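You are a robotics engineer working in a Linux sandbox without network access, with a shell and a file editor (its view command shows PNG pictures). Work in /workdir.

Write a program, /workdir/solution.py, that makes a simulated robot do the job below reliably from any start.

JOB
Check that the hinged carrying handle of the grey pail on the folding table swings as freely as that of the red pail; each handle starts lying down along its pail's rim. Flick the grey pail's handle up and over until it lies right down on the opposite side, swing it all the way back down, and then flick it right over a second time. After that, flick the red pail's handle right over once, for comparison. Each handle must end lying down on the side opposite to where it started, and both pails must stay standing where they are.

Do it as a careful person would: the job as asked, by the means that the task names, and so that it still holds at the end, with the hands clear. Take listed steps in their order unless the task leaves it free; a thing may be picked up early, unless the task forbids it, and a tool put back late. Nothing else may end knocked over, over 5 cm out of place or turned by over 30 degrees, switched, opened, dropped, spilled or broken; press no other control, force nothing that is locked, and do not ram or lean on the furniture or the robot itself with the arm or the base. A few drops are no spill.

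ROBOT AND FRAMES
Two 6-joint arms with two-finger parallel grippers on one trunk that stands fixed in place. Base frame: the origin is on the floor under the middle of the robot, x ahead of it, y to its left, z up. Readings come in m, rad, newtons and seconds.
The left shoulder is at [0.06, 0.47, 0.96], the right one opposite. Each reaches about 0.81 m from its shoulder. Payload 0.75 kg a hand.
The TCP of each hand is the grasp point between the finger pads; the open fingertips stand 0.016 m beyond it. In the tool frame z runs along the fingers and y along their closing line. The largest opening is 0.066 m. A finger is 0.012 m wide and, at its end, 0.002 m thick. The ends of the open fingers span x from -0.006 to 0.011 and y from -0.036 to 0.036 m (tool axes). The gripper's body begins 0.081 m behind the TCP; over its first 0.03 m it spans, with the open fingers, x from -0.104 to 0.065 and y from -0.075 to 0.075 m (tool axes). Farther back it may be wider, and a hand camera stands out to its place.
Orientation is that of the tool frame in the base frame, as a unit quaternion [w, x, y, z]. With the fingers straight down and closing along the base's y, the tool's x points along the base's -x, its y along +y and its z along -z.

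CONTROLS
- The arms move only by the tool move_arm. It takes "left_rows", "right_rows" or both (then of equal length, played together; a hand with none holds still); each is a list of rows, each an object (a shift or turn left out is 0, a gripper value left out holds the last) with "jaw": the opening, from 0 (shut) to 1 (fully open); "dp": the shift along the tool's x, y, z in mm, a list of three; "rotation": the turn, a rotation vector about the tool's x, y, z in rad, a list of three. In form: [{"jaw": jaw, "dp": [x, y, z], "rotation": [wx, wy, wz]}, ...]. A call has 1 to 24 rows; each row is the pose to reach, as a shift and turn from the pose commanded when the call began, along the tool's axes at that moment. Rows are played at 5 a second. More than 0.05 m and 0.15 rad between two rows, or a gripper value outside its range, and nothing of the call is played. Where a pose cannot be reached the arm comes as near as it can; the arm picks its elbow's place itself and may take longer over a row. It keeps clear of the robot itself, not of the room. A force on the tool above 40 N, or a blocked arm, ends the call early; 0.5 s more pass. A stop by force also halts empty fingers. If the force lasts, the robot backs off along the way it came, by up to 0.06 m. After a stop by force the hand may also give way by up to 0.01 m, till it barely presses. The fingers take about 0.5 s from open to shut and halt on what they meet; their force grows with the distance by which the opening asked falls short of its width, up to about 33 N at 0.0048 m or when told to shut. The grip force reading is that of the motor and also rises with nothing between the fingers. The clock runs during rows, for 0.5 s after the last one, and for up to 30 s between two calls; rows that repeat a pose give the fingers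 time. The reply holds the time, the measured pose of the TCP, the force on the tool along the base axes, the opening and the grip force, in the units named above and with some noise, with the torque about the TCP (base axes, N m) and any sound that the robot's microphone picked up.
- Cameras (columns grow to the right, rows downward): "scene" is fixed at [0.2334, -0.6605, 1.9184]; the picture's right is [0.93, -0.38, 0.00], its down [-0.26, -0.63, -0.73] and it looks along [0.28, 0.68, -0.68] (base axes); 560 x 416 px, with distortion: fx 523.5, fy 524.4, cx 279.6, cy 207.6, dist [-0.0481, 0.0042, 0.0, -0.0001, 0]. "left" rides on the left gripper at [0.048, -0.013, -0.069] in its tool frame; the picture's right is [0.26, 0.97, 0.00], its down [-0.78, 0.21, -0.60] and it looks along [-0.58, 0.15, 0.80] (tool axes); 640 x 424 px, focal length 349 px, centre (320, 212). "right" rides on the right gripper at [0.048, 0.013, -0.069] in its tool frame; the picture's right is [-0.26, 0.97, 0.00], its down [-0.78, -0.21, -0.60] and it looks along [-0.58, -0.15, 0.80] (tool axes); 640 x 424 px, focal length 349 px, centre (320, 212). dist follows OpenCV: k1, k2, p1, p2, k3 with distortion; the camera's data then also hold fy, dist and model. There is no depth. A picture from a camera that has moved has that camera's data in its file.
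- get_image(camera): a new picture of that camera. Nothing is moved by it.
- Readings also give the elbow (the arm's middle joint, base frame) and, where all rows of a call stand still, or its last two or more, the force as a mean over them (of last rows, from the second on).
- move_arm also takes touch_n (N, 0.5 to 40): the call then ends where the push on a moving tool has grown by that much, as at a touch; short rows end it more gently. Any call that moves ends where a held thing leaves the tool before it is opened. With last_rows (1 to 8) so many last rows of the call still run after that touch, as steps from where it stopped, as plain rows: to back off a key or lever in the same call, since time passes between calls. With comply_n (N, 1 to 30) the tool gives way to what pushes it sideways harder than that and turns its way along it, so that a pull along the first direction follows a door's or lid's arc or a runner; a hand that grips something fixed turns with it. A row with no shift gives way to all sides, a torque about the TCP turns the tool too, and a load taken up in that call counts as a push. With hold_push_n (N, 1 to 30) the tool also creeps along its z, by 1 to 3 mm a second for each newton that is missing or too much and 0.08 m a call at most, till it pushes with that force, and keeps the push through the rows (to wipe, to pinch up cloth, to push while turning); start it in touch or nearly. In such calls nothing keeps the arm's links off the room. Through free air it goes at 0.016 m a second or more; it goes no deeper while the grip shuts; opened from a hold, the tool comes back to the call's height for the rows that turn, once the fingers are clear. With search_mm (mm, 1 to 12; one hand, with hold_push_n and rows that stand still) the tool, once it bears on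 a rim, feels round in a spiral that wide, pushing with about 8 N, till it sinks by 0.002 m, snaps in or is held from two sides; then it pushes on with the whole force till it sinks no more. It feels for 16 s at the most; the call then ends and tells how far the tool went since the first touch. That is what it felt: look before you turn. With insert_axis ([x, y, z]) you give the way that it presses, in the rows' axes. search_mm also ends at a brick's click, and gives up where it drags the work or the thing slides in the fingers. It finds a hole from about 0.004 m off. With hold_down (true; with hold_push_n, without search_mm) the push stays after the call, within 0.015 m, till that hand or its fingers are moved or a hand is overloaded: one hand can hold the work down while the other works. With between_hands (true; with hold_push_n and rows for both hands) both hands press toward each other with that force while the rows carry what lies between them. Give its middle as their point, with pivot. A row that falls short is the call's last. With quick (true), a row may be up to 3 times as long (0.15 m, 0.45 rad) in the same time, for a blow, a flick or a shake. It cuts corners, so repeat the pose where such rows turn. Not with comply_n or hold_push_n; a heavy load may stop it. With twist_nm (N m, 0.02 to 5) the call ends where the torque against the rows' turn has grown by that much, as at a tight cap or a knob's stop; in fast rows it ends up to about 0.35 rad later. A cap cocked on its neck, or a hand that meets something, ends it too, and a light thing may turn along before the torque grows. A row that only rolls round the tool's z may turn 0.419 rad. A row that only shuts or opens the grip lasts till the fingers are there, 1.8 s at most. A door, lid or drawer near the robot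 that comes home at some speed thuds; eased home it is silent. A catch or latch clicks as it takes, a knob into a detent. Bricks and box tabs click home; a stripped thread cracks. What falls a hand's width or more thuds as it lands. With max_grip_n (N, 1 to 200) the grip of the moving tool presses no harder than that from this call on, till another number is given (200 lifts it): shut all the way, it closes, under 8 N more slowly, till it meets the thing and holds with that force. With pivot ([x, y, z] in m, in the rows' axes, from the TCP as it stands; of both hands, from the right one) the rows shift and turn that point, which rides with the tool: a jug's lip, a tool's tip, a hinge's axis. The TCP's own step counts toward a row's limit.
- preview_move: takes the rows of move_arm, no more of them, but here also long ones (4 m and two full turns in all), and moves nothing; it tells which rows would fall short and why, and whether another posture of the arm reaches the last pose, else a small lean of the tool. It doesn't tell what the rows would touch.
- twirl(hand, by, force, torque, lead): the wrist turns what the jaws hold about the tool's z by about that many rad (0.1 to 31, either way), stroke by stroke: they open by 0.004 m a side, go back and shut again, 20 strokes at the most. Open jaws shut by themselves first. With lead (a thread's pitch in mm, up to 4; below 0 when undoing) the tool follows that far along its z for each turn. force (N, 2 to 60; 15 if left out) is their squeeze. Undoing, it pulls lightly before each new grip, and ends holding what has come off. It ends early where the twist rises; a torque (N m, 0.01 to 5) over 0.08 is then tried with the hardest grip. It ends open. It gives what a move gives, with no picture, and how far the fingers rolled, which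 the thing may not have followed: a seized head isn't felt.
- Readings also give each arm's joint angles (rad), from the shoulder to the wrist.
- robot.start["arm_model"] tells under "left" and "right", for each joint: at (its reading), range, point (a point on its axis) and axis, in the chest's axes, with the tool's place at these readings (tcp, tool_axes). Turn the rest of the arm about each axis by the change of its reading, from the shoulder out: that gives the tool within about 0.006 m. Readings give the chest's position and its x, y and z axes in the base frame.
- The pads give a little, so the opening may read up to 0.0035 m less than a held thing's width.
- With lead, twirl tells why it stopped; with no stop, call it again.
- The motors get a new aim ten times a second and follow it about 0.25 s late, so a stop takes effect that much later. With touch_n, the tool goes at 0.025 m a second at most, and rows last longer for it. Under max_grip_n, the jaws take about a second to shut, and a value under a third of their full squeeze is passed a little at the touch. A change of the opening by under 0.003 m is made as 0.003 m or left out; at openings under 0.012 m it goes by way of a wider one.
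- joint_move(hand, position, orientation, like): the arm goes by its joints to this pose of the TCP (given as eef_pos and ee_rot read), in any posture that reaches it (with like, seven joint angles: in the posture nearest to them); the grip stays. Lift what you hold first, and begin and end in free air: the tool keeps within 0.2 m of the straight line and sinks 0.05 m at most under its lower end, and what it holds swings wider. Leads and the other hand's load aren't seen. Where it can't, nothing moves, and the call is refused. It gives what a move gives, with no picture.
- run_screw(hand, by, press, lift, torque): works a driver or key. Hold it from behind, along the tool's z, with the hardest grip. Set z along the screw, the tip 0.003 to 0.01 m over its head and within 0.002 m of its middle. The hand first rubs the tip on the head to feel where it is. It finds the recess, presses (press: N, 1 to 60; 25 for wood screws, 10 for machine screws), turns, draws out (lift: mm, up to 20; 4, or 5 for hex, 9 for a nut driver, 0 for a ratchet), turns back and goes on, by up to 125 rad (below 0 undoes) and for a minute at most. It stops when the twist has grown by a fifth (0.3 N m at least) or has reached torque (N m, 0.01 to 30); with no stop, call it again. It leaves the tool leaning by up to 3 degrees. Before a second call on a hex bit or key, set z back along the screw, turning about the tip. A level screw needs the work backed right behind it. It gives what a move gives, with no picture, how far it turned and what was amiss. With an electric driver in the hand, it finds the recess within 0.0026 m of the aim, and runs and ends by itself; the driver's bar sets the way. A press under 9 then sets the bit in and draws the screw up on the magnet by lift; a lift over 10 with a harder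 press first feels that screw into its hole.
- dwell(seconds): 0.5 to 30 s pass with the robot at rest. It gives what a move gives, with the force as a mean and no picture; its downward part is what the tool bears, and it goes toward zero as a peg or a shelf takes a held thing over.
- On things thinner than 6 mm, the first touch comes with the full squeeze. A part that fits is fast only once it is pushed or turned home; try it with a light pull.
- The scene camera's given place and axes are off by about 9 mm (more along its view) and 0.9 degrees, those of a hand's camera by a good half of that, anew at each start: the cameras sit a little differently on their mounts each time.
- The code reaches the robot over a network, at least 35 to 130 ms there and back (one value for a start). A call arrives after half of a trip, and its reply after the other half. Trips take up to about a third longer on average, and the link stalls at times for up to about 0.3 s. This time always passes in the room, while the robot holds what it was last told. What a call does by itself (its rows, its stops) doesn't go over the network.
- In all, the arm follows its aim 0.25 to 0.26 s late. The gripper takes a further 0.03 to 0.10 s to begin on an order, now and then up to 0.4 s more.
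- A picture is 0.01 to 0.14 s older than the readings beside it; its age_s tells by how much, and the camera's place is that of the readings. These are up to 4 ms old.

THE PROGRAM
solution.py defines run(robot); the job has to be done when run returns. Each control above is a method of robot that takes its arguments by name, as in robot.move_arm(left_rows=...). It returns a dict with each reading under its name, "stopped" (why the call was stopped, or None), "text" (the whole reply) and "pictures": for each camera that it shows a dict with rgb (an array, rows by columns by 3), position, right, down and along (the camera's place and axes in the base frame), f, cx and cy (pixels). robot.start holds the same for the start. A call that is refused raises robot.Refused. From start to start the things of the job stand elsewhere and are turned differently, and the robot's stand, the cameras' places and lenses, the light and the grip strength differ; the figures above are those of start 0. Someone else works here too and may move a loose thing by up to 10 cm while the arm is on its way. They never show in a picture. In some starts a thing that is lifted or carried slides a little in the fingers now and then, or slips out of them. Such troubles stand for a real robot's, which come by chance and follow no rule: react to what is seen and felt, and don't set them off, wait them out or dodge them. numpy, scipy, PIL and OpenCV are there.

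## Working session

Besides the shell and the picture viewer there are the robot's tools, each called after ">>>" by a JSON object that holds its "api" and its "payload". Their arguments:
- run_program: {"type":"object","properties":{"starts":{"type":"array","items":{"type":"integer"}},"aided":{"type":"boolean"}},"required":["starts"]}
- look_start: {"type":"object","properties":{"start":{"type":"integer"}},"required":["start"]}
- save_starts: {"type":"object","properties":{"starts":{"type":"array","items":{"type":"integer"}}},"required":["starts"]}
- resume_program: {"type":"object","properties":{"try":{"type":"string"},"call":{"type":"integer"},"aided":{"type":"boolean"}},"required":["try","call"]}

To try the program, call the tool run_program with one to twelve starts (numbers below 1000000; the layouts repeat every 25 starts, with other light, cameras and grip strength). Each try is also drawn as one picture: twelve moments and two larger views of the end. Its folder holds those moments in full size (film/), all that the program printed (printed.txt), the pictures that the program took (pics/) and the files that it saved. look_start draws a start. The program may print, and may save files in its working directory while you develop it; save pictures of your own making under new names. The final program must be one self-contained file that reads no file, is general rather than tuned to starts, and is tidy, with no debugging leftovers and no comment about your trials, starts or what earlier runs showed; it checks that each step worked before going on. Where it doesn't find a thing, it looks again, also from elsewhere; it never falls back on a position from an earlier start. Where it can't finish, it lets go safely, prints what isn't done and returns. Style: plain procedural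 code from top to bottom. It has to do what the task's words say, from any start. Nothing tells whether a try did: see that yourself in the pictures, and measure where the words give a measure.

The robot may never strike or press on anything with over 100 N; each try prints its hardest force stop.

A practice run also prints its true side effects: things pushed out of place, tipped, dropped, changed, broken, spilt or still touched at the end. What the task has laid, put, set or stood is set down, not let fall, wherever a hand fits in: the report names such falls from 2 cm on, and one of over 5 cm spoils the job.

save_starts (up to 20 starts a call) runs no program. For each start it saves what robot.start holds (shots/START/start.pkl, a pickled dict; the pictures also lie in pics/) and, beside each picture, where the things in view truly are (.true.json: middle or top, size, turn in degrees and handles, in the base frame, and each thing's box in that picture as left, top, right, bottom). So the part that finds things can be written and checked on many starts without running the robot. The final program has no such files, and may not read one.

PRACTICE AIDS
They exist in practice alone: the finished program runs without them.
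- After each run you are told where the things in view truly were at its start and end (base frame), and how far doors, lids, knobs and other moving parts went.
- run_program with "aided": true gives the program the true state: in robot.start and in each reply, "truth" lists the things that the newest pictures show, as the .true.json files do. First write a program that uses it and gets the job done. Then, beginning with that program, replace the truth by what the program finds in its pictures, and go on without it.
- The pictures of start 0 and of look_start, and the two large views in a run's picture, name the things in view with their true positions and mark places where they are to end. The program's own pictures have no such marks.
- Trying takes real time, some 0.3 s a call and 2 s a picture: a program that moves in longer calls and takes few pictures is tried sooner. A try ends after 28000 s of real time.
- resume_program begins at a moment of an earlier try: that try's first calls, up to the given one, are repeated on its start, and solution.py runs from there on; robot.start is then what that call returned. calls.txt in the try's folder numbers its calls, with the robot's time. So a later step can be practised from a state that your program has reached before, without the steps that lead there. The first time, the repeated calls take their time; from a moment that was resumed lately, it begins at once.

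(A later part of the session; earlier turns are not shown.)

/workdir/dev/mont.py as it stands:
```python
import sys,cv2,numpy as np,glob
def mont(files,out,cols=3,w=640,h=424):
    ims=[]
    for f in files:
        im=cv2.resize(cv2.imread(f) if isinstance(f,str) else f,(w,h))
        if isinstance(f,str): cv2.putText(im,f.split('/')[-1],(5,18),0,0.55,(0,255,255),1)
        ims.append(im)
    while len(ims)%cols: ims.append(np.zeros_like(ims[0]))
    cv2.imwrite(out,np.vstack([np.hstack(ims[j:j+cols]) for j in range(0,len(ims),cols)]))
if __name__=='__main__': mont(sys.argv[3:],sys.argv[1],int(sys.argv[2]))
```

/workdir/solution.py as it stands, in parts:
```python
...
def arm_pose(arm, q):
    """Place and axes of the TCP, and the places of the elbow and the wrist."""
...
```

```bash
cd /workdir/dev/src; cat c_find.py; cat ../build.py ../sm.py ../rn.sh
```

```text
# ---------------------------------------------------------------- knowing where things are
# One Kalman filter holds the errors of each arm's joint readings and each pail's x, y, z and turn.

JOINT_DOUBT = np.array([0.018, 0.005, 0.006, 0.04, 0.025, 0.04])
VIEW_NOISE = np.diag(np.repeat([0.0004, 0.003], 3) ** 2)
GOOD_FIT = 0.13


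def new_world(robot):
    state = np.zeros(20)
    world = {'state': state, 'spread': np.diag(np.r_[JOINT_DOUBT, JOINT_DOUBT, np.ones(8)] ** 2), 'arms': [], 'pails': []}
    for hand, first in (('left', 0), ('right', 6)):
        arm = dict(new_arm(robot, hand), error=state[first:first + 6], slots=np.arange(first, first + 6), looks=0)
        place, axes = read_pose(robot.start, hand)
        picture = robot.start['pictures'][hand]
        camera = np.c_[picture['right'], picture['down'], picture['along']]
        arm['drawn mount'] = (picture['position'] - place) @ axes, turn(rotvec(axes.T @ camera))
        arm['pictures'] = [picture]
        calibrate_camera(arm, arm['pictures'])
        world['arms'].append(arm)
    for colour, first in (('grey', 12), ('red', 16)):
        world['pails'].append({'colour': colour, 'pose': state[first:first + 4], 'slots': np.arange(first, first + 4),
                               'found': False, 'turn known': False, 'angle': LYING, 'seen by': None})
    return world


def add_doubt(world, thing, doubt):
    world['spread'][thing['slots'], thing['slots']] += np.square(doubt)


def camera_view(arm, pose):
    """The view of the arm's camera in the frame of a pail with this pose."""
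    place, axes = arm_pose(arm, arm['q'] + arm['error'])[:2]
    frame = about(Z, pose[3])
    return (place + axes @ arm['mount'][0] - pose[:3]) @ frame, frame.T @ axes @ arm['mount'][1]


def view_rates(world, arm, pail):
    """How the view of the pail changes with the filter's state."""
    view, rates = camera_view(arm, pail['pose']), np.zeros((6, len(world['state'])))
    for slot in np.r_[arm['slots'], pail['slots']]:
        world['state'][slot] += 1e-6
        rates[:, slot] = step_between(view, camera_view(arm, pail['pose'])) / 1e-6
        world['state'][slot] -= 1e-6
    return rates


def expected_spread(world, arm, pail):
    rates = view_rates(world, arm, pail)
    return rates @ world['spread'] @ rates.T + VIEW_NOISE


def loose_spread(view, shift, tilt, spin):
    """Covariance of a view where the pail may be shifted, tilted and spun about its middle."""
    rates = np.block([[np.eye(3), np.cross(np.eye(3), view[0]).T], [np.zeros((3, 3)), np.eye(3)]])
    return rates @ np.diag(np.square([shift, shift, shift, tilt, tilt, spin])) @ rates.T


def absorb(world, arm, pail, fit):
    """Update the filter with a fitted view."""
    damping = np.linalg.inv(np.eye(6) + fit['information'] @ VIEW_NOISE)
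    information, pull = damping @ fit['information'], damping @ fit['pull']
    before, known = world['state'].copy(), np.linalg.inv(world['spread'])
    for _ in range(4):
        rates, miss = view_rates(world, arm, pail), step_between(camera_view(arm, pail['pose']), fit['view'])
        world['spread'] = np.linalg.inv(known + rates.T @ information @ rates)
        world['state'] += world['spread'] @ (rates.T @ (information @ miss + pull) + known @ (before - world['state']))
    arm['looks'] += 1
    add_doubt(world, arm, 0.0007)
    add_doubt(world, pail, [0.0003, 0.0003, 0.0003, 0.002])


def take_image(robot, arm):
    reply = robot.get_image(camera=arm['hand'])
    picture = reply['pictures'][arm['hand']]
    LOG.append(dict(kind='pic', hand=arm['hand'], P=picture, q=arm['q'], truth=reply.get('truth')))  #DEV
    if arm['mount score'] < 2 and len(arm['pictures']) < 5:
        arm['pictures'].append(picture)
        calibrate_camera(arm, arm['pictures'])
    return prepare(picture, arm['free'])


def edge_maps(image):
    """For eight directions of the normal, how much of an edge there is around each pixel."""
    down, right = np.gradient(image['log'], axis=(0, 1))
    maps = []
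    for angle in np.arange(8) * np.pi / 8:
        slope = colour_slope((np.cos(angle) * right + np.sin(angle) * down).astype(np.float32))
        aside = colour_slope((np.cos(angle) * down - np.sin(angle) * right).astype(np.float32))
        edge = cv2.GaussianBlur(slope / (slope + 0.015 + 2 * aside) * image['free'], (0, 0), 1.2)
        edge = cv2.dilate(edge, np.ones((5, 5)))
        maps.append((cv2.GaussianBlur(edge, (0, 0), 2) - cv2.GaussianBlur(edge, (0, 0), 14)) * image['free'])
    return np.array(maps)


def outline_scores(image, maps, view, places):
    """How well the picture shows the rim and the flanks of a pail at each place."""
    turns, heights = np.linspace(0, 2 * np.pi, 33), np.linspace(-0.05, -0.2, 8)[:, None]
    lines = [np.c_[LIP_RADIUS * np.cos(turns), LIP_RADIUS * np.sin(turns), np.full(33, 0.019)]]
    toward = (view[0] - places) * [1, 1, 0]
    ratio = np.minimum(wall_radius(view[0][2] - places[:, 2]) / np.linalg.norm(toward, axis=1), 1)[:, None]
    for side in (1, -1):
        flank = ratio * unit(toward) + side * np.sqrt(1 - ratio ** 2) * np.cross(Z, unit(toward))
        lines.append(flank[:, None] * wall_radius(heights) + heights * Z)
    scores = 0
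    for line in lines:
        pixels = project(image, view, places[:, None] + line)
        run = np.diff(pixels, axis=1)
        column, row = np.moveaxis(np.rint(pixels[:, 1:] - run / 2).astype(int), -1, 0)
        inside = (column >= 0) & (column < maps.shape[2]) & (row >= 0) & (row < maps.shape[1])
        direction = np.rint(np.arctan2(run[..., 0], -run[..., 1]) * 8 / np.pi).astype(int) % 8
        weights = inside * np.sqrt(np.linalg.norm(run, axis=-1).clip(0, 40))
        scores = scores + (maps[direction, row * inside, column * inside] * weights).sum(1)
    return scores


def likely_views(image, view, middle, reach):
    """The most likely places of a pail within reach of middle, each with the view from its frame."""
    steps = [np.arange(-r, r + 1e-6, step) for r, step in zip(reach, (0.009, 0.009, 0.018))]
    places = middle + np.stack(np.meshgrid(*steps), -1).reshape(-1, 3)
    rolled = [(view[0], view[1] @ about(Z, roll)) for roll in (0, -0.06, 0.06)]
    maps = edge_maps(image)
    scores = np.array([np.concatenate([outline_scores(image, maps, one, part) for part in np.array_split(places, 8)])
                       for one in rolled])
    rays, likely = unit(places - view[0]), []
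    for _ in range(8):
        roll, best = np.unravel_index(scores.argmax(), scores.shape)
        likely.append((places[best], (view[0] - places[best], rolled[roll][1])))
        scores[:, (np.linalg.norm(rays - rays[best], axis=1) < 0.06) & (np.linalg.norm(places - places[best], axis=1) < 0.07)] = -np.inf
    return likely


def colour_in(image, view):
    """The colour of the pail in this view: grey, red or neither."""
    turns = np.linspace(0, 2 * np.pi, 24)
    body = np.concatenate([np.c_[r * np.cos(turns), r * np.sin(turns), np.full(24, z)] for r, z in ((0.1, 0), (0.08, -0.19))])
    inside = np.zeros(image['free'].shape, np.uint8)
    cv2.fillConvexPoly(inside, cv2.convexHull(project(image, view, body).astype(np.int32)), 1)
    colours = image['log'][(inside > 0) & (image['free'] > 0)]
    if len(colours) < 500:
        return None
    redness = np.median(colours[:, 0] - colours[:, 1])
    colour_in.info = redness, np.median(colours[:, 1] - colours[:, 2]), np.median(colours)  #DEV
    return 'red' if redness > 0.45 else 'grey' if abs(redness) < 0.3 else None


def spun(view, angle):
    frame = about(Z, angle)
    return view[0] @ frame, frame.T @ view[1]


def find_places(arm, image, middle, reach):
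    """For each colour, the best fit of a pail's round outline within reach of middle."""
    found = {}
    for place, view in likely_views(image, camera_view(arm, np.zeros(4)), middle, reach):
        fit = fit_view(image, lambda eye: round_edges(eye, 0), view, loose_spread(view, 0.015, 0.04, 0.001))
        colour = colour_in(image, fit['view'])
        note('round', place, colour, fit['total'], fit['score'], getattr(colour_in, 'info', 0))  #DEV
        if fit['score'] > GOOD_FIT and fit['total'] > found.get(colour, {'total': 7})['total']:
            found[colour] = dict(fit, pose=np.r_[place, 0])
    return found


def find_turn(image, round_fit, turns, angle):
    """The best fit of the whole pail among these turns, with its lead over the best at another turn."""
    totals = np.array([evidence(image, view, pail_edges(view[0], angle), 2)[0]
                       for view in (spun(round_fit['view'], spin) for spin in turns)])
    peaks = np.flatnonzero(totals == maximum_filter1d(totals, 13))
    fits = []
    for spin in turns[peaks[np.argsort(-totals[peaks])[:6]]]:
        view = spun(round_fit['view'], spin)
        fit = fit_view(image, lambda eye: pail_edges(eye, angle), view, loose_spread(view, 0.003, 0.015, 0.03))
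        fits.append(dict(fit, pose=np.r_[round_fit['pose'][:3], spin]))
    fits.sort(key=lambda fit: -fit['total'])
    note('turn', [(round(np.degrees(f['pose'][3])), f['total'], f['score']) for f in fits[:3]])  #DEV
    return dict(fits[0], lead=fits[0]['total'] - max([fit['total'] for fit in fits[1:]], default=0))


def handle_angle(image, view):
    """The likeliest angle of the handle, which lies down by itself; None if the handle does not show."""
    angles = np.linspace(LYING, np.pi - LYING, 187)
    totals = np.array([evidence(image, view, handle_edges(view[0], angle))[0] for angle in angles])
    note('angle', np.degrees(angles[totals.argmax()]), totals.max(), 'ends', totals[:3].max(), totals[-3:].max(), 'mid', totals[12:-12].max())  #DEV
    totals[1:-1] -= 3
    return angles[totals.argmax()] if totals.max() > 1.5 else None

import sys,re
parts='a_head b_arm c_see c_shape c_cam c_find d_plan e_job'.split()
src=lambda n:open('/workdir/dev/src/%s.py'%n).read()
s=''.join(map(src,parts))
if sys.argv[1]=='final': s=re.sub(r'\n{4,}','\n\n\n','\n'.join(l for l in s.split('\n') if '#DEV' not in l))
else: s=s.replace('X, Y, Z = np.eye(3)\n','X, Y, Z = np.eye(3)\nLOG = []\nSTOPS = %s\n'%sys.argv[1],1)+src('z_dev')+(sys.argv[2] if len(sys.argv)>2 else '')
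open('/workdir/solution.py','w').write(s)
import sys,re,glob,os,numpy as np
def summ(d,full):
    if not os.path.exists(d+'/notes.txt'): print(d,'no notes'); return
    L=open(d+'/notes.txt').read().split('\n'); print('==',os.path.basename(d),open(d+'/printed.txt').read().count('Done:'),'done')
    plan=None;cur=None;first={};last={}
    def tr(l):
        m=re.search(r'\| true (\S+) \[(.*?)\] (\S+)',l)
        return m and (float(m[1]),np.array(eval(m[2]))*1e3,float(m[3]))
    for l in L:
        w=l.split()
        if not w: continue
        if w[0]=='PLAN': plan=l
        elif w[0] in('STOP','Traceback','===','!') or 'Error' in l: print('   ',l[:230])
        elif w[0]=='height' and cur: cur['x']+=' h'+w[1]
        elif w[0][0]=='#':
            t=tr(l);c=w[1]
            if t:
                if c in last and not cur and np.hypot(*(t[1]-last[c][1])[:2])>5: print('    moved by other?',w[0],c,(t[1]-last[c][1]).round(),t[2]-last[c][2])
                first.setdefault(c,t); last[c]=t
            if w[3]=='track':
                if not cur: cur=dict(t=t,x='',n=w[0],s=[])
                cur['s'].append(float(w[4][1:])); cur['r']=re.search(r'ekf (r\S+)',l)[1]
                if float(w[6][1:])>20: cur['x']+=' '+w[6]
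            elif w[3]=='lift' and cur: cur['x']+=' %s/%s'%(w[4],re.search(r'fit (r\S+)',l)[1])
            elif w[3][:3]=='arc' and cur and t and cur['t']: cur['x']+=' [%s:%.0f %.0fmm %+.0f]'%(w[3][3:],t[0] if cur['t'][0]<90 else 180-t[0],np.hypot(*(t[1]-cur['t'][1])[:2]),t[2]-cur['t'][2])
            elif w[3]=='inspect':
                est=float(w[7][1:])
                if cur:
                    p=plan.split();way=re.findall(r'\[(.*?)\]',plan)
                    print(' ',cur['n'],p[1],p[2],p[3][0],way[0],' '.join(way[1].replace('.','').split()),'| s%.2f %s%s'%(min(cur['s']),cur['r'],cur['x']),'->a%.0f'%est,'true %.0f d%.0fmm %+.0f'%(t[0],np.hypot(*(t[1]-cur['t'][1])[:2]),t[2]-cur['t'][2]) if t and cur['t'] else '')
                    cur=None
                elif t and abs(est-t[0])>3: print('    angle off',w[0],c,est,t[0])
    print('  total',{c:('%.0fmm %+.0f'%(np.hypot(*(last[c][1]-first[c][1])[:2]),last[c][2]-first[c][2])) for c in first},'pics',max([int(l.split()[0][1:]) for l in L if l[:1]=='#'],default=0))
for a in sys.argv[1:]:
    for d in sorted(glob.glob('/workdir/runs/%s*'%a)): summ(d,0)
#!/bin/bash
grep -E '===|PLAN|arc|lift|inspect s|STOP|Trace|Error|height ' ../runs/$1/notes.txt | sed -E 's/ err \[[^]]*\]//; s/ pose \[[^]]*\]//' | cut -c1-170
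```

```bash
cd /workdir/runs/021_start1; ls; cat notes.txt | cut -c1-330 | tail -32; tail -30 calls.txt | cut -c1-200
```

```text
calls.txt
film
film.png
log.pkl
notes.txt
pics
printed.txt
solution.py
#32 red r track s0.34 T53 u1 a-3.0 ekf r147.5 z-17.1 fit r147.5 z-17.0 drv[-1.4 -0.3  1.5] | true -3.0 [0.55, -0.143, 1.1] 9
#33 red r track s0.33 T55 u1 a-3.0 ekf r129.9 z-16.4 fit r129.9 z-16.4 drv[ 1.3  0.1 -0.2] | true -3.0 [0.55, -0.143, 1.1] 9
#34 red r track s0.30 T48 u1 a-3.0 ekf r121.9 z-8.7 fit r122.0 z-8.6 drv[ 0.1  0.9 -0.5] | true -3.0 [0.55, -0.143, 1.1] 9
#35 red r lift s0.24 T32 u1 a14.9 ekf r121.6 z18.5 fit r121.5 z18.5 drv[ 1.4  1.  -2.6] | true 14.9 [0.55, -0.143, 1.1] 9
heights (13 14 14 16 14 15 15 12 15 12 12 9 8 9 12 16 11 13 16 11 15 25 32 28 14 13 5 8 4 16)
height 20.3
STOP stopped in row 9 (right hand): the force on the tool passed its limit at 40 N (the readings are from after the stop); the commanded pose is now the measured one [-0.002  0.06  -0.028 -0.013 -0.009  0.015] 066
right_finger_force: 0.0
right_joint angles: [0.093, 0.86, 0.0, 0.616, 1.744, 1.506, -0.496]
right_elbow: [0.3251, -0.446, 1.111]
right joints allow a turn about the tool's z of: [3.491, -2.443]
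chest position: [-0.0001, -0.0002, 0.96]
chest axes: [[1.0, 0.0, 0.0], [0.0, 1.0, 0.0], [0.0, 0.0, 1.0]]
stops so far: 1, the hardest at 40 N
stopped in row 9 (right hand): the force on the tool passed its limit at 40 N (the readings are from after the stop); the commanded pose is now the measured one
#36 red r arc45 ekf r121.1 z59.5 drv[ 1.4  1.  -2.6] | true 44.0 [0.551, -0.143, 1.1] 10
#37 red r arc70 ekf r117.5 z87.3 drv[ 3.6 -0.  -2.9] | true 67.9 [0.551, -0.143, 1.1] 10
#38 red r arc95 ekf r114.0 z94.0 drv[-1.5  0.1 -3.4] | true 96.0 [0.551, -0.143, 1.1] 10
transit right gap 0.026 ends [0.026 0.098]
round [ 0.556 -0.133  1.1  ] red 43.6 0.319 (0.944 0.173 4.2)
round [ 0.583 -0.07   1.136] red 5.9 0.132 (0.956 0.160 4.2)
round [ 0.538 -0.16   1.1  ] red 44.4 0.322 (0.944 0.173 4.2)
round [ 0.502 -0.043  1.136] red -1.618 0.090 (0.981 0.132 4.4)
round [ 0.574 -0.061  1.064] red 3.7 0.120 (0.942 0.174 4.2)
round [ 0.556 -0.07   1.136] red 9.9 0.153 (0.951 0.165 4.2)
round [ 0.574 -0.16   1.1  ] red 43.8 0.319 (0.944 0.173 4.2)
round [ 0.484 -0.016  1.064] red 1.154 0.108 (1.027 0.138 4.1)
turn ((8 58.6 0.295) (40 36.2 0.217) (-20 35.3 0.215))
angle 183.0 8.8 ends -4.8 8.8 mid -2.5
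inspect chi 1.155
#39 red r inspect s0.29 T67 u0 a183.0 pose [ 0.553 -0.14   1.1  ] 9.8 err [-26.   2.   1.  67.  -6. -31.] | true 183.0 [0.551, -0.143, 1.1] 10
transit right gap 0.103 ends [0.103 0.205]
72 153.0 s move_arm
73 158.8 s move_arm
74 162.2 s move_arm
75 162.2 s get_image
76 169.4 s move_arm
77 169.5 s get_image
78 178.2 s move_arm
79 179.3 s move_arm
80 179.4 s get_image
81 181.3 s move_arm
82 181.3 s get_image
83 183.0 s move_arm
84 183.1 s get_image
85 185.2 s move_arm
86 186.6 s move_arm
87 186.6 s get_image
88 188.8 s move_arm
89 188.8 s get_image
90 193.9 s move_arm
91 194.0 s get_image
92 196.6 s move_arm
93 196.6 s get_image
94 199.2 s move_arm
95 199.2 s get_image
96 201.6 s move_arm
97 203.9 s move_arm
98 209.1 s move_arm
99 209.2 s get_image
100 216.5 s move_arm
101 219.9 s move_arm
```

```bash
cd /workdir/dev; cat > /tmp/a.py <<'E'
import pickle,numpy as np,sys
sys.path.insert(0,'/workdir/runs/021_start1')
import solution as S
np.set_printoptions(precision=3,suppress=True,linewidth=200)
L=pickle.load(open('/workdir/runs/021_start1/log.pkl','rb'))
mv=[l for l in L if l['kind']=='move']
i=[k for k,l in enumerate(mv) if l['reply']['stopped']][0]
arm={'shoulder':np.array([0.06,-0.47,0.96])}
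for l in mv[i-2:i+3]:
    r=l['reply']; print('---',r['clock'],r['right_force'],r['right_ft_torque'],r['stopped'])
    print(l['rows']); print('q',l['q'],'pos',r['right_eef_pos'],'elbow',r['right_elbow'],'wrist',S.arm_pose(arm,l['q'])[3])
print(mv[i]['reply']['text'])
E
python /tmp/a.py; grep PLAN ../runs/021_start1/notes.txt; cat ../runs/021_start1/printed.txt
```

```text
--- 186.6 [-32.4, -1.3, -4.0] [-0.17, 0.01, -0.35] None
[[0.073 1.093 0.494 1.61  1.399 0.327]
 [0.071 1.095 0.483 1.618 1.403 0.291]
 [0.071 1.097 0.476 1.629 1.407 0.253]
 [0.071 1.097 0.476 1.629 1.407 0.253]]
q [0.071 1.11  0.45  1.61  1.403 0.285] pos [0.6516, -0.2304, 1.1071] elbow [0.3331, -0.4501, 1.0959] wrist [ 0.633 -0.429  1.099]
--- 188.8 [16.7, 1.9, -3.4] [-0.2, 0.05, -0.4] None
[[ 0.071  1.096  0.473  1.65   1.415  0.187]
 [ 0.071  1.096  0.465  1.666  1.423  0.13 ]
 [ 0.071  1.096  0.459  1.681  1.431  0.073]
 [ 0.071  1.049  0.455  1.696  1.441  0.015]
 [ 0.071  1.047  0.452  1.71   1.452 -0.044]
 [ 0.07   1.044  0.452  1.723  1.464 -0.103]
 [ 0.07   1.044  0.452  1.723  1.464 -0.103]]
q [ 0.072  1.107  0.429  1.712  1.456 -0.087] pos [0.6396, -0.2314, 1.136] elbow [0.3328, -0.45, 1.097] wrist [ 0.632 -0.429  1.107]
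--- 193.9 [-14.8, -2.0, -5.2] [0.13, -0.05, 0.14] stopped in row 9 (right hand): the force on the tool passed its limit at 40 N (the readings are from after the stop); the commanded pose is now the measured one
[[ 0.07   1.038  0.453  1.733  1.477 -0.154]
 [ 0.07   1.032  0.453  1.743  1.489 -0.205]
 [ 0.074  1.033  0.437  1.745  1.492 -0.249]
 [ 0.078  1.034  0.421  1.748  1.496 -0.293]
 [ 0.082  1.028  0.417  1.75   1.5   -0.344]
 [ 0.086  1.023  0.414  1.753  1.504 -0.394]
 [ 0.09   1.01   0.431  1.755  1.509 -0.453]
 [ 0.095  0.997  0.448  1.758  1.515 -0.511]
 [ 0.095  0.997  0.448  1.758  1.515 -0.511]]
q [ 0.092  1.057  0.42   1.745  1.506 -0.495] pos [0.6141, -0.2215, 1.174] elbow [0.3251, -0.446, 1.111] wrist [ 0.623 -0.418  1.138]
--- 196.6 [37.8, 4.3, 5.4] [0.2, 0.1, -0.36] None
[[ 0.092  0.997  0.457  1.758  1.512 -0.515]
 [ 0.097  0.981  0.473  1.76   1.519 -0.572]
 [ 0.103  0.965  0.488  1.762  1.527 -0.629]
 [ 0.105  0.954  0.498  1.762  1.539 -0.68 ]
 [ 0.108  0.943  0.508  1.761  1.551 -0.731]
 [ 0.109  0.941  0.492  1.752  1.571 -0.768]
 [ 0.109  0.939  0.476  1.743  1.591 -0.805]
 [ 0.11   0.932  0.476  1.733  1.61  -0.846]
 [ 0.111  0.925  0.476  1.724  1.629 -0.888]
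 [ 0.111  0.925  0.476  1.724  1.629 -0.888]]
q [ 0.111  0.994  0.445  1.719  1.616 -0.874] pos [0.5757, -0.2139, 1.1943] elbow [0.315, -0.442, 1.127] wrist [ 0.61  -0.409  1.166]
--- 199.2 [31.4, 4.5, 6.4] [0.17, 0.06, -0.37] None
[[ 0.111  0.925  0.489  1.724  1.629 -0.888]
 [ 0.112  0.909  0.502  1.71   1.649 -0.933]
 [ 0.113  0.892  0.514  1.697  1.67  -0.978]
 [ 0.115  0.875  0.534  1.681  1.686 -1.029]
 [ 0.116  0.858  0.553  1.666  1.701 -1.081]
 [ 0.116  0.837  0.58   1.649  1.715 -1.137]
 [ 0.117  0.817  0.606  1.631  1.729 -1.193]
 [ 0.112  0.802  0.631  1.62   1.749 -1.246]
 [ 0.107  0.787  0.656  1.609  1.769 -1.3  ]
 [ 0.107  0.787  0.656  1.609  1.769 -1.3  ]]
q [ 0.114  0.846  0.634  1.603  1.763 -1.286] pos [0.5236, -0.2197, 1.1928] elbow [0.2868, -0.444, 1.163] wrist [ 0.584 -0.41   1.19 ]
clock: 193.9
left_eef_pos: [0.3008, 0.471, 1.1547]
left_ee_rot: [-0.011, 0.002, 1.0, -0.002]
left_force: [0.5, -0.5, 0.6]
left_ft_torque: [0.08, -0.08, 0.03]
left_width: 0.066
left_finger_force: 0.1
left_joint angles: [-0.005, -0.328, 0.0, 1.59, 0.003, 1.902, -0.009]
left_elbow: [0.0189, 0.4701, 1.263]
right_eef_pos: [0.6141, -0.2215, 1.174]
right_ee_rot: [0.203, -0.196, 0.61, 0.74]
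right_force: [-14.8, -2.0, -5.2]
right_ft_torque: [0.13, -0.05, 0.14]
right_width: 0.066
right_finger_force: 0.0
right_joint angles: [0.093, 0.86, 0.0, 0.616, 1.744, 1.506, -0.496]
right_elbow: [0.3251, -0.446, 1.111]
right joints allow a turn about the tool's z of: [3.491, -2.443]
chest position: [-0.0001, -0.0002, 0.96]
chest axes: [[1.0, 0.0, 0.0], [0.0, 1.0, 0.0], [0.0, 0.0, 1.0]]
stops so far: 1, the hardest at 40 N
stopped in row 9 (right hand): the force on the tool passed its limit at 40 N (the readings are from after the stop); the commanded pose is now the measured one
PLAN grey 1 left (1.845 697.1) [1-1] [51/56/57/56 50/46/49/58 16/18/24/33]
PLAN grey 1 left (1.814 603.2) [1-1] [53/58/58/56 51/45/46/52 14/20/17/27]
PLAN grey -1 left (4.2 429.4) [1-1] [51/55/58/51 50/47/48/46 15/19/20/23]
PLAN grey 1 left (1.814 581.9) [1-1] [54/57/58/56 49/44/46/56 14/19/22/31]
PLAN red 1 right (581.1 7.2) [-11] [45/53/58/57 29/23/34/38 14/12/0/14]
PLAN red 1 right (587.9 7.2) [-11] [39/52/58/54 37/24/27/34 13/11/13/20]
Done: flick the grey pail's handle over
Done: swing the grey pail's handle back
Done: flick the grey pail's handle over a second time
Done: flick the red pail's handle over
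```

```bash
cd /workdir/dev; cat tplan2.py; cat > /tmp/a.py <<'E'
import pickle,numpy as np,sys,glob,os
np.set_printoptions(precision=3,suppress=True,linewidth=200)
allr=[]
for d in sorted(glob.glob('/workdir/runs/01[6-9]*')+glob.glob('/workdir/runs/02*')):
    if not os.path.exists(d+'/log.pkl'): continue
    L=pickle.load(open(d+'/log.pkl','rb'))
    R=[]
    for l in L:
        if l['kind']=='move':
            F=np.linalg.norm(l['reply'][l['hand']+'_force']); R.append((l['q'][2],F,F*np.sin(l['q'][2]),l['q'][4]))
    R=np.array(R); k=R[:,1].argmax(); allr.append(R)
    print(os.path.basename(d),len(R),'min bend %.2f'%R[:,0].min(),'max F',R[k],'max Fsin %.1f'%R[:,2].max())
R=np.concatenate(allr)
for lo in np.arange(0.3,2.8,0.1):
    m=(R[:,0]>=lo)&(R[:,0]<lo+.1)
    if m.any(): print('%.1f n%d max %.0f'%(lo,m.sum(),R[m,1].max()))
E
python /tmp/a.py
```

```text
from lib import *
W=pickle.load(open('worlds.pkl','rb'))
for n in range(int(sys.argv[1]),15,2):
    w=W[n];g,r=w['pails']
    for nm,p,side in (('g+',g,1),('g-',g,-1),('r+',r,1)):
        t0=time.time();pl=[plan_swing(w,a,p,side,LYING) for a in w['arms']];k=int(pl[1][0]<pl[0][0]);c,way=pl[k];a=w['arms'][k]
        th=np.linspace(-0.15,2,30);q=arm_joints(a,*swing_pose(p,side,way,th))
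        if c>float(sys.argv[2]): print('%2d'%n,nm,'LR'[k],'%.1f/%.0f'%(c,pl[1-k][0]),'%d%d'%way[:2],' '.join('/'.join('%.0f' % v for v in row) for row in np.degrees(way[2].T)),'drag %.2f bend %.2f room %.2f gap %.3f %.1fs'%(drag_on_pail(way[2],th).max(),q[:,2].min(),joint_room(a,q).min(),clearance(w,a,q,p,False).min(),time.time()-t0),flush=True)
016_start0 48 min bend 0.50 max F [ 0.502 28.312 13.62   1.648] max Fsin 19.8
016_start1 38 min bend 0.62 max F [ 0.624 28.349 16.555  1.897] max Fsin 18.5
016_start29 42 min bend 0.57 max F [ 0.744 25.67  17.384  1.499] max Fsin 17.8
016_start34 44 min bend 0.55 max F [ 0.548 28.223 14.701  2.065] max Fsin 19.6
016_start7 47 min bend 0.48 max F [ 0.482 31.541 14.633  1.579] max Fsin 18.1
017_start0 76 min bend 0.30 max F [ 0.543 33.877 17.505  1.845] max Fsin 19.5
018_start0 156 min bend 0.35 max F [ 0.391 33.063 12.613  1.514] max Fsin 19.7
019_start13 112 min bend 0.28 max F [ 0.436 34.736 14.665  1.255] max Fsin 24.0
019_start3 95 min bend 0.27 max F [ 0.37  37.525 13.569  1.64 ] max Fsin 22.1
019_start6 41 min bend 0.00 max F [ 0.639 30.106 17.967  1.373] max Fsin 19.6
020_start11 54 min bend 0.60 max F [ 0.83  28.356 20.92   1.158] max Fsin 20.9
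020_start12 57 min bend 0.26 max F [ 0.433 34.95  14.666  1.804] max Fsin 18.9
020_start3 58 min bend 0.24 max F [ 0.489 35.179 16.523  1.519] max Fsin 21.2
020_start6 79 min bend 0.36 max F [ 0.356 35.673 12.433  1.617] max Fsin 20.6
021_start1 61 min bend 0.42 max F [ 0.445 38.425 16.553  1.616] max Fsin 19.2
021_start11 69 min bend 0.52 max F [ 0.522 30.066 14.985  1.207] max Fsin 22.2
021_start2 80 min bend 0.42 max F [ 0.56  28.351 15.056  1.66 ] max Fsin 21.3
021_start4 70 min bend 0.98 max F [ 1.162 21.125 19.384  1.257] max Fsin 19.4
021_start5 68 min bend 0.35 max F [ 0.473 36.408 16.585  1.679] max Fsin 20.1
021_start6 77 min bend 0.30 max F [ 0.447 37.444 16.182  1.686] max Fsin 20.5
0.3 n39 max 38
0.4 n92 max 38
0.5 n96 max 36
0.6 n100 max 33
0.7 n96 max 31
0.8 n82 max 32
0.9 n80 max 29
1.0 n80 max 27
1.1 n78 max 23
1.2 n71 max 21
1.3 n106 max 20
1.4 n66 max 19
1.5 n64 max 18
1.6 n39 max 19
1.7 n58 max 18
1.8 n60 max 16
1.9 n45 max 15
2.0 n55 max 15
2.1 n39 max 16
2.2 n14 max 14
2.3 n2 max 9
2.4 n1 max 9
```

```bash
cd /workdir/dev; cat lib.py; cat t9.py; ls ../start0/pics ../runs/019_start13
```

```text
import pickle,sys,time,glob,json,os
LOG=[]
for _f in 'a_head b_arm c_see c_shape c_cam c_find d_plan e_job'.split(): exec(compile(open('/workdir/dev/src/%s.py'%_f).read(),_f,'exec'))
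from mont import mont
np.set_printoptions(linewidth=200,suppress=True,precision=2)
NAMES={'grey':'well pail handle','red':'flush pail handle'}
def draw(image,view,edges,z=1,gam=0.8,res=False):
    im=(255*(image['rgb'][:,:,::-1]/255.)**gam).astype(np.uint8)
    im=cv2.resize(im,None,fx=z,fy=z,interpolation=cv2.INTER_CUBIC)
    px=spaced_samples(image,view,edges)[0];off,w,_=nearest_edges(image,view,edges,2)
    for p,o,k in zip(px,off,w): cv2.circle(im,tuple(int(round(((v+0.5)*z-0.5)*8)) for v in p),9,(0,255,0) if k>0.4 and abs(o)<1.2 else (255,0,255),-1,cv2.LINE_AA,3)
    return im
SG=1
if os.path.exists('/workdir/dev/G.pkl'): G.update(pickle.load(open('/workdir/dev/G.pkl','rb')))
def drawn(s,h):
    p,A=read_pose(s,h);P=s['pictures'][h]
    return (np.array(P['position'])-p)@A,Rotation.from_matrix(A.T@np.c_[P['right'],P['down'],P['along']]).as_matrix()
NOTES=[]
def fmt(v):
    if isinstance(v,(float,np.floating)): return '%.3f'%v if abs(v)<2 else '%.1f'%v
    if isinstance(v,np.ndarray): return np.array2string(v,precision=3)
    if isinstance(v,(tuple,list)): return '('+' '.join(map(fmt,v))+')'
    return str(v)
def note(*a): NOTES.append(' '.join(map(fmt,a)))
class Rb: pass
from lib import *
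W=pickle.load(open('worlds.pkl','rb'))
w=W[13];p=w['pails'][1];a=w['arms'][0]
al,cr=np.meshgrid(np.arange(20,61,4),np.arange(15,96,10),indexing='ij')
for hk in (10,-4):
  rows=[[] for _ in al]
  for th in(-8,10,24,35,45,55,70,88,114):
    T=np.radians(np.stack([al.ravel(),cr.ravel(),0*al.ravel()+hk],-1))[:,None].repeat(4,1)
    pl,ax=swing_pose(p,1,(1,1,T),np.full((len(T),1),np.radians(th)))
    q=arm_joints(a,pl,ax)
    short=np.linalg.norm(arm_pose(a,q)[0]-pl,axis=-1)[:,0]>1e-4;room=joint_room(a,q)[:,0]
    lim=np.minimum(q-JOINT_LOW,JOINT_HIGH-q)[:,0].argmin(1)
    gap=clearance(w,a,q,p,False)[:,0]; w2=dict(w,pails=[p]);g2=clearance(w2,a,q,p,False)[:,0]
    ch=np.where(short,'R',np.where(room<0,lim.astype(str),np.where(g2<0.005,'a',np.where(gap<0.005,'o','.')))).reshape(al.shape)
    for r,c in zip(rows,ch): r.append(''.join(c))
  print('hook',hk,'th -8,10,24,35,45,55,70,88,114; cols cross 15..95')
  for x,r in zip(al[:,0],rows): print(x,' '.join(r))
../runs/019_start13:
calls.txt
film
film.png
log.pkl
notes.txt
pics
printed.txt
solution.py

../start0/pics:
000_left.json
000_left.png
000_right.json
000_right.png
000_scene.json
000_scene.png
```

View /workdir/runs/019_start13/film.png

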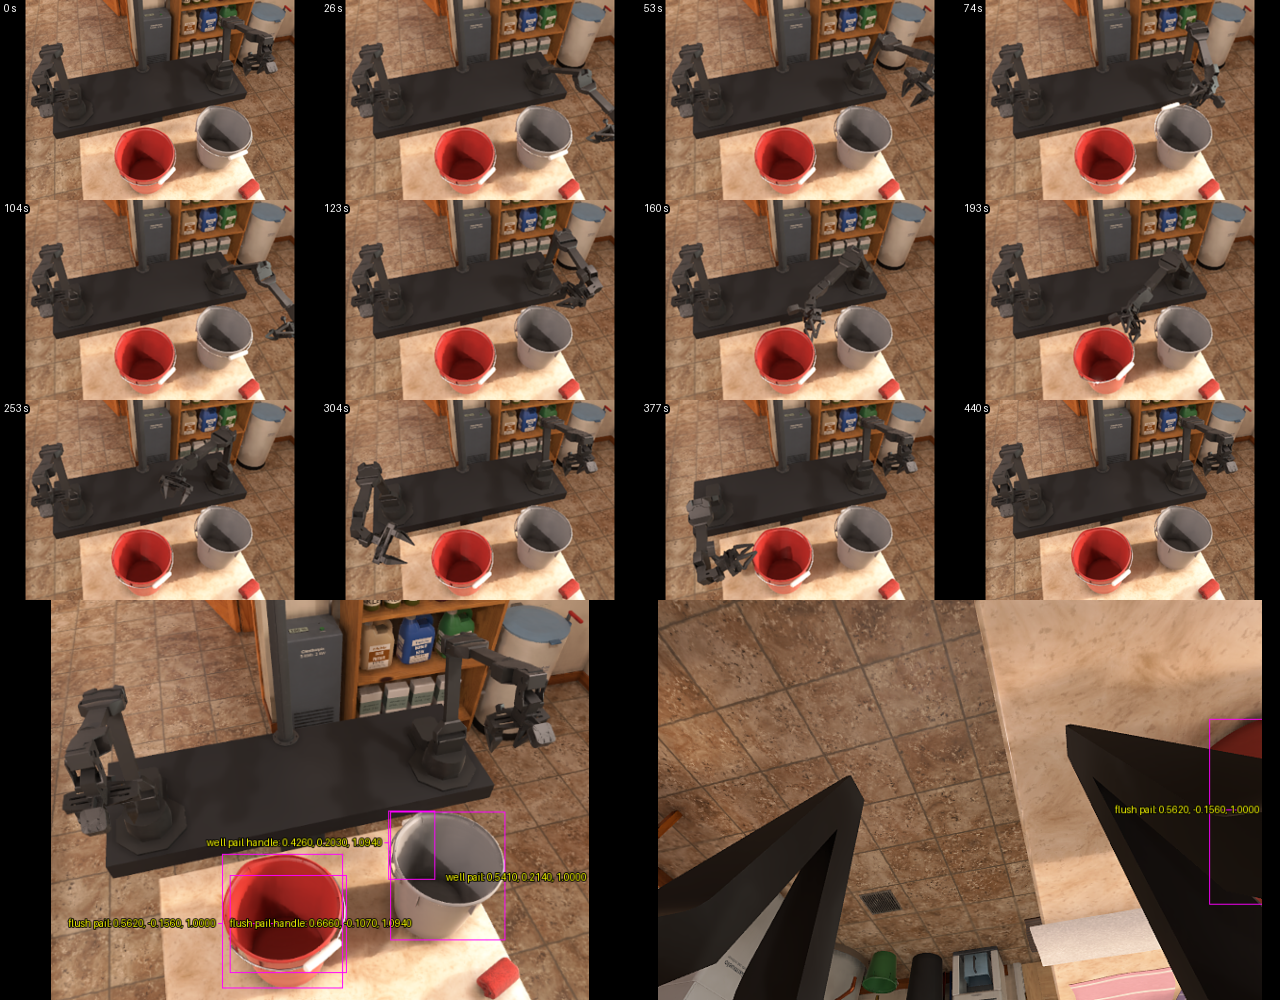

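```bash
cd /workdir/dev; ls ../runs/019_start13/film; python - <<'E'
import cv2,glob,numpy as np
fs=sorted(glob.glob('/workdir/runs/019_start13/film/*'))
print(cv2.imread(fs[0]).shape)
def crop(i,x0,y0,x1,y1):
    im=cv2.imread(fs[i]);h,w=im.shape[:2]
    c=im[int(y0*h):int(y1*h),int(x0*w):int(x1*w)]
    c=(255*(c/255.)**0.55).astype(np.uint8)
    return cv2.resize(c,(420,420),interpolation=cv2.INTER_CUBIC)
a=[crop(0,0,.2,.3,.62),crop(0,.7,.05,1,.47),crop(6,.4,.3,.75,.77),crop(7,.45,.3,.8,.77),crop(9,0,.45,.35,.92),crop(10,0,.53,.35,1)]
cv2.imwrite('/tmp/v.png',np.vstack([np.hstack(a[:3]),np.hstack(a[3:])]))
E
python t9.py
```

```text
00_0s.png
01_26s.png
02_53s.png
03_74s.png
04_104s.png
05_123s.png
06_160s.png
07_193s.png
08_253s.png
09_304s.png
10_377s.png
11_440s.png
(400, 640, 3)
hook 10 th -8,10,24,35,45,55,70,88,114; cols cross 15..95
20 aa.o3oooo aa.o3oooo aa.o3oooo aa.o3oooo aa.3ooooo aa33ooooo 3333ooooo 33aoooo.o aaoooooo.
24 aaoo3oooo aaooooooo aao3ooooo aao3ooooo aao3ooooo aa33ooooo 333oooo.o 3aooooo.o aaoooo4..
28 aaoooooo5 aao3oooo5 aao3ooooR aao3ooooR aa33ooooR aa3oooooR 333oooooR 3aoooo..2 aaooo....
32 aao3ooo52 aao3ooo5R aaooooo5R aa3oooo5R ao3oooooR a33oooooR 33oooo.oR 3aooo...R aaoo.4..2
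36 aaooooo5R aa3ooooRR aa3ooooRR ao3ooooRR ao3ooooRR a33ooooRR 33ooo..RR 3aooo..RR aao.....R
40 aa3ooo5RR aa3ooo5RR aa3ooo5RR aoooooRRR a3ooooRRR a3ooooRRR 33ooo.RRR aooo...RR ao..4..RR
44 a4ooo52RR aaooo5RRR a3ooo5RRR a3ooo5RRR a3ooo5RRR 33ooo.RRR 3ooo..RRR aoo...RRR a..4..2RR
48 43oo55RRR a3oooRRRR a3oooRRRR a3oooRRRR aooooRRRR 3ooo.RRRR 3oo..RRRR aoo..RRRR a..4..RRR
52 44oo5RRRR 44oo5RRRR a4oo2RRRR aoooRRRRR 3oooRRRRR 3oooRRRRR 3o..RRRRR ao...RRRR a.44.RRRR
56 44o52RRRR 44o5RRRRR 34o5RRRRR 34o5RRRRR 34o5RRRRR 3oo2RRRRR a...RRRRR a...RRRRR a.4.2RRRR
60 4a55RRRRR 4a5RRRRRR 4o5RRRRRR 4o5RRRRRR 4.oRRRRRR 4..RRRRRR a4.RRRRRR a4.RRRRRR a44.RRRRR
hook -4 th -8,10,24,35,45,55,70,88,114; cols cross 15..95
20 a..444555 a..o44o55 a..oo4oo5 aa.oo4oo5 aa.o344o5 aa.o344o5 aa333.4o5 33333o445 aaaooo345
24 a.o44o555 a.oo4oo55 a.oo34o55 aa.o34o55 aaoo34o55 aaoo34o.5 aa33344.5 3333344.5 aaooo.445
28 a.o445552 a.o44o55R a.oo4o55R a.oo4oo5R aao344o5R aao344o5R a333.4.5R 3333.4455 aa...4455
32 ao44o55oR aoo44o5oR aoo34o52R aoo34o52R aao34o52R aao34o.5R a33344.5R 333.44.5R aa...4555
36 ao44555RR ao44o55RR aoo4o55RR aoo44o5RR aoo44o5RR aa344.5RR 333.4.5RR 333.445RR aa..4455R
40 a44455oRR ao3455RRR ao34o5RRR ao34o5RRR ao34o5RRR ao34o5RRR 33344.2RR 33.44.5RR aa..4552R
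44 a44555RRR a44o5oRRR a44o52RRR ao4452RRR ao44o5RRR a344.5RRR 33.4.5RRR 33.445RRR a..4455RR
48 44455RRRR a4455RRRR a44o5RRRR a34o5RRRR a34o5RRRR a34o5RRRR 3344.RRRR 3.44.2RRR a..455RRR
52 4455oRRRR 44o5RRRRR 4445RRRRR a445RRRRR a445RRRRR 344.RRRRR 344.2RRRR a.445RRRR a.4452RRR
56 455oRRRRR 4452RRRRR 4452RRRRR 4452RRRRR 34o2RRRRR 34.5RRRRR 3445RRRRR a44.RRRRR a.445RRRR
60 45oRRRRRR 455RRRRRR 445RRRRRR 445RRRRRR 445RRRRRR 445RRRRRR 44.RRRRRR a4.RRRRRR a44.RRRRR
```

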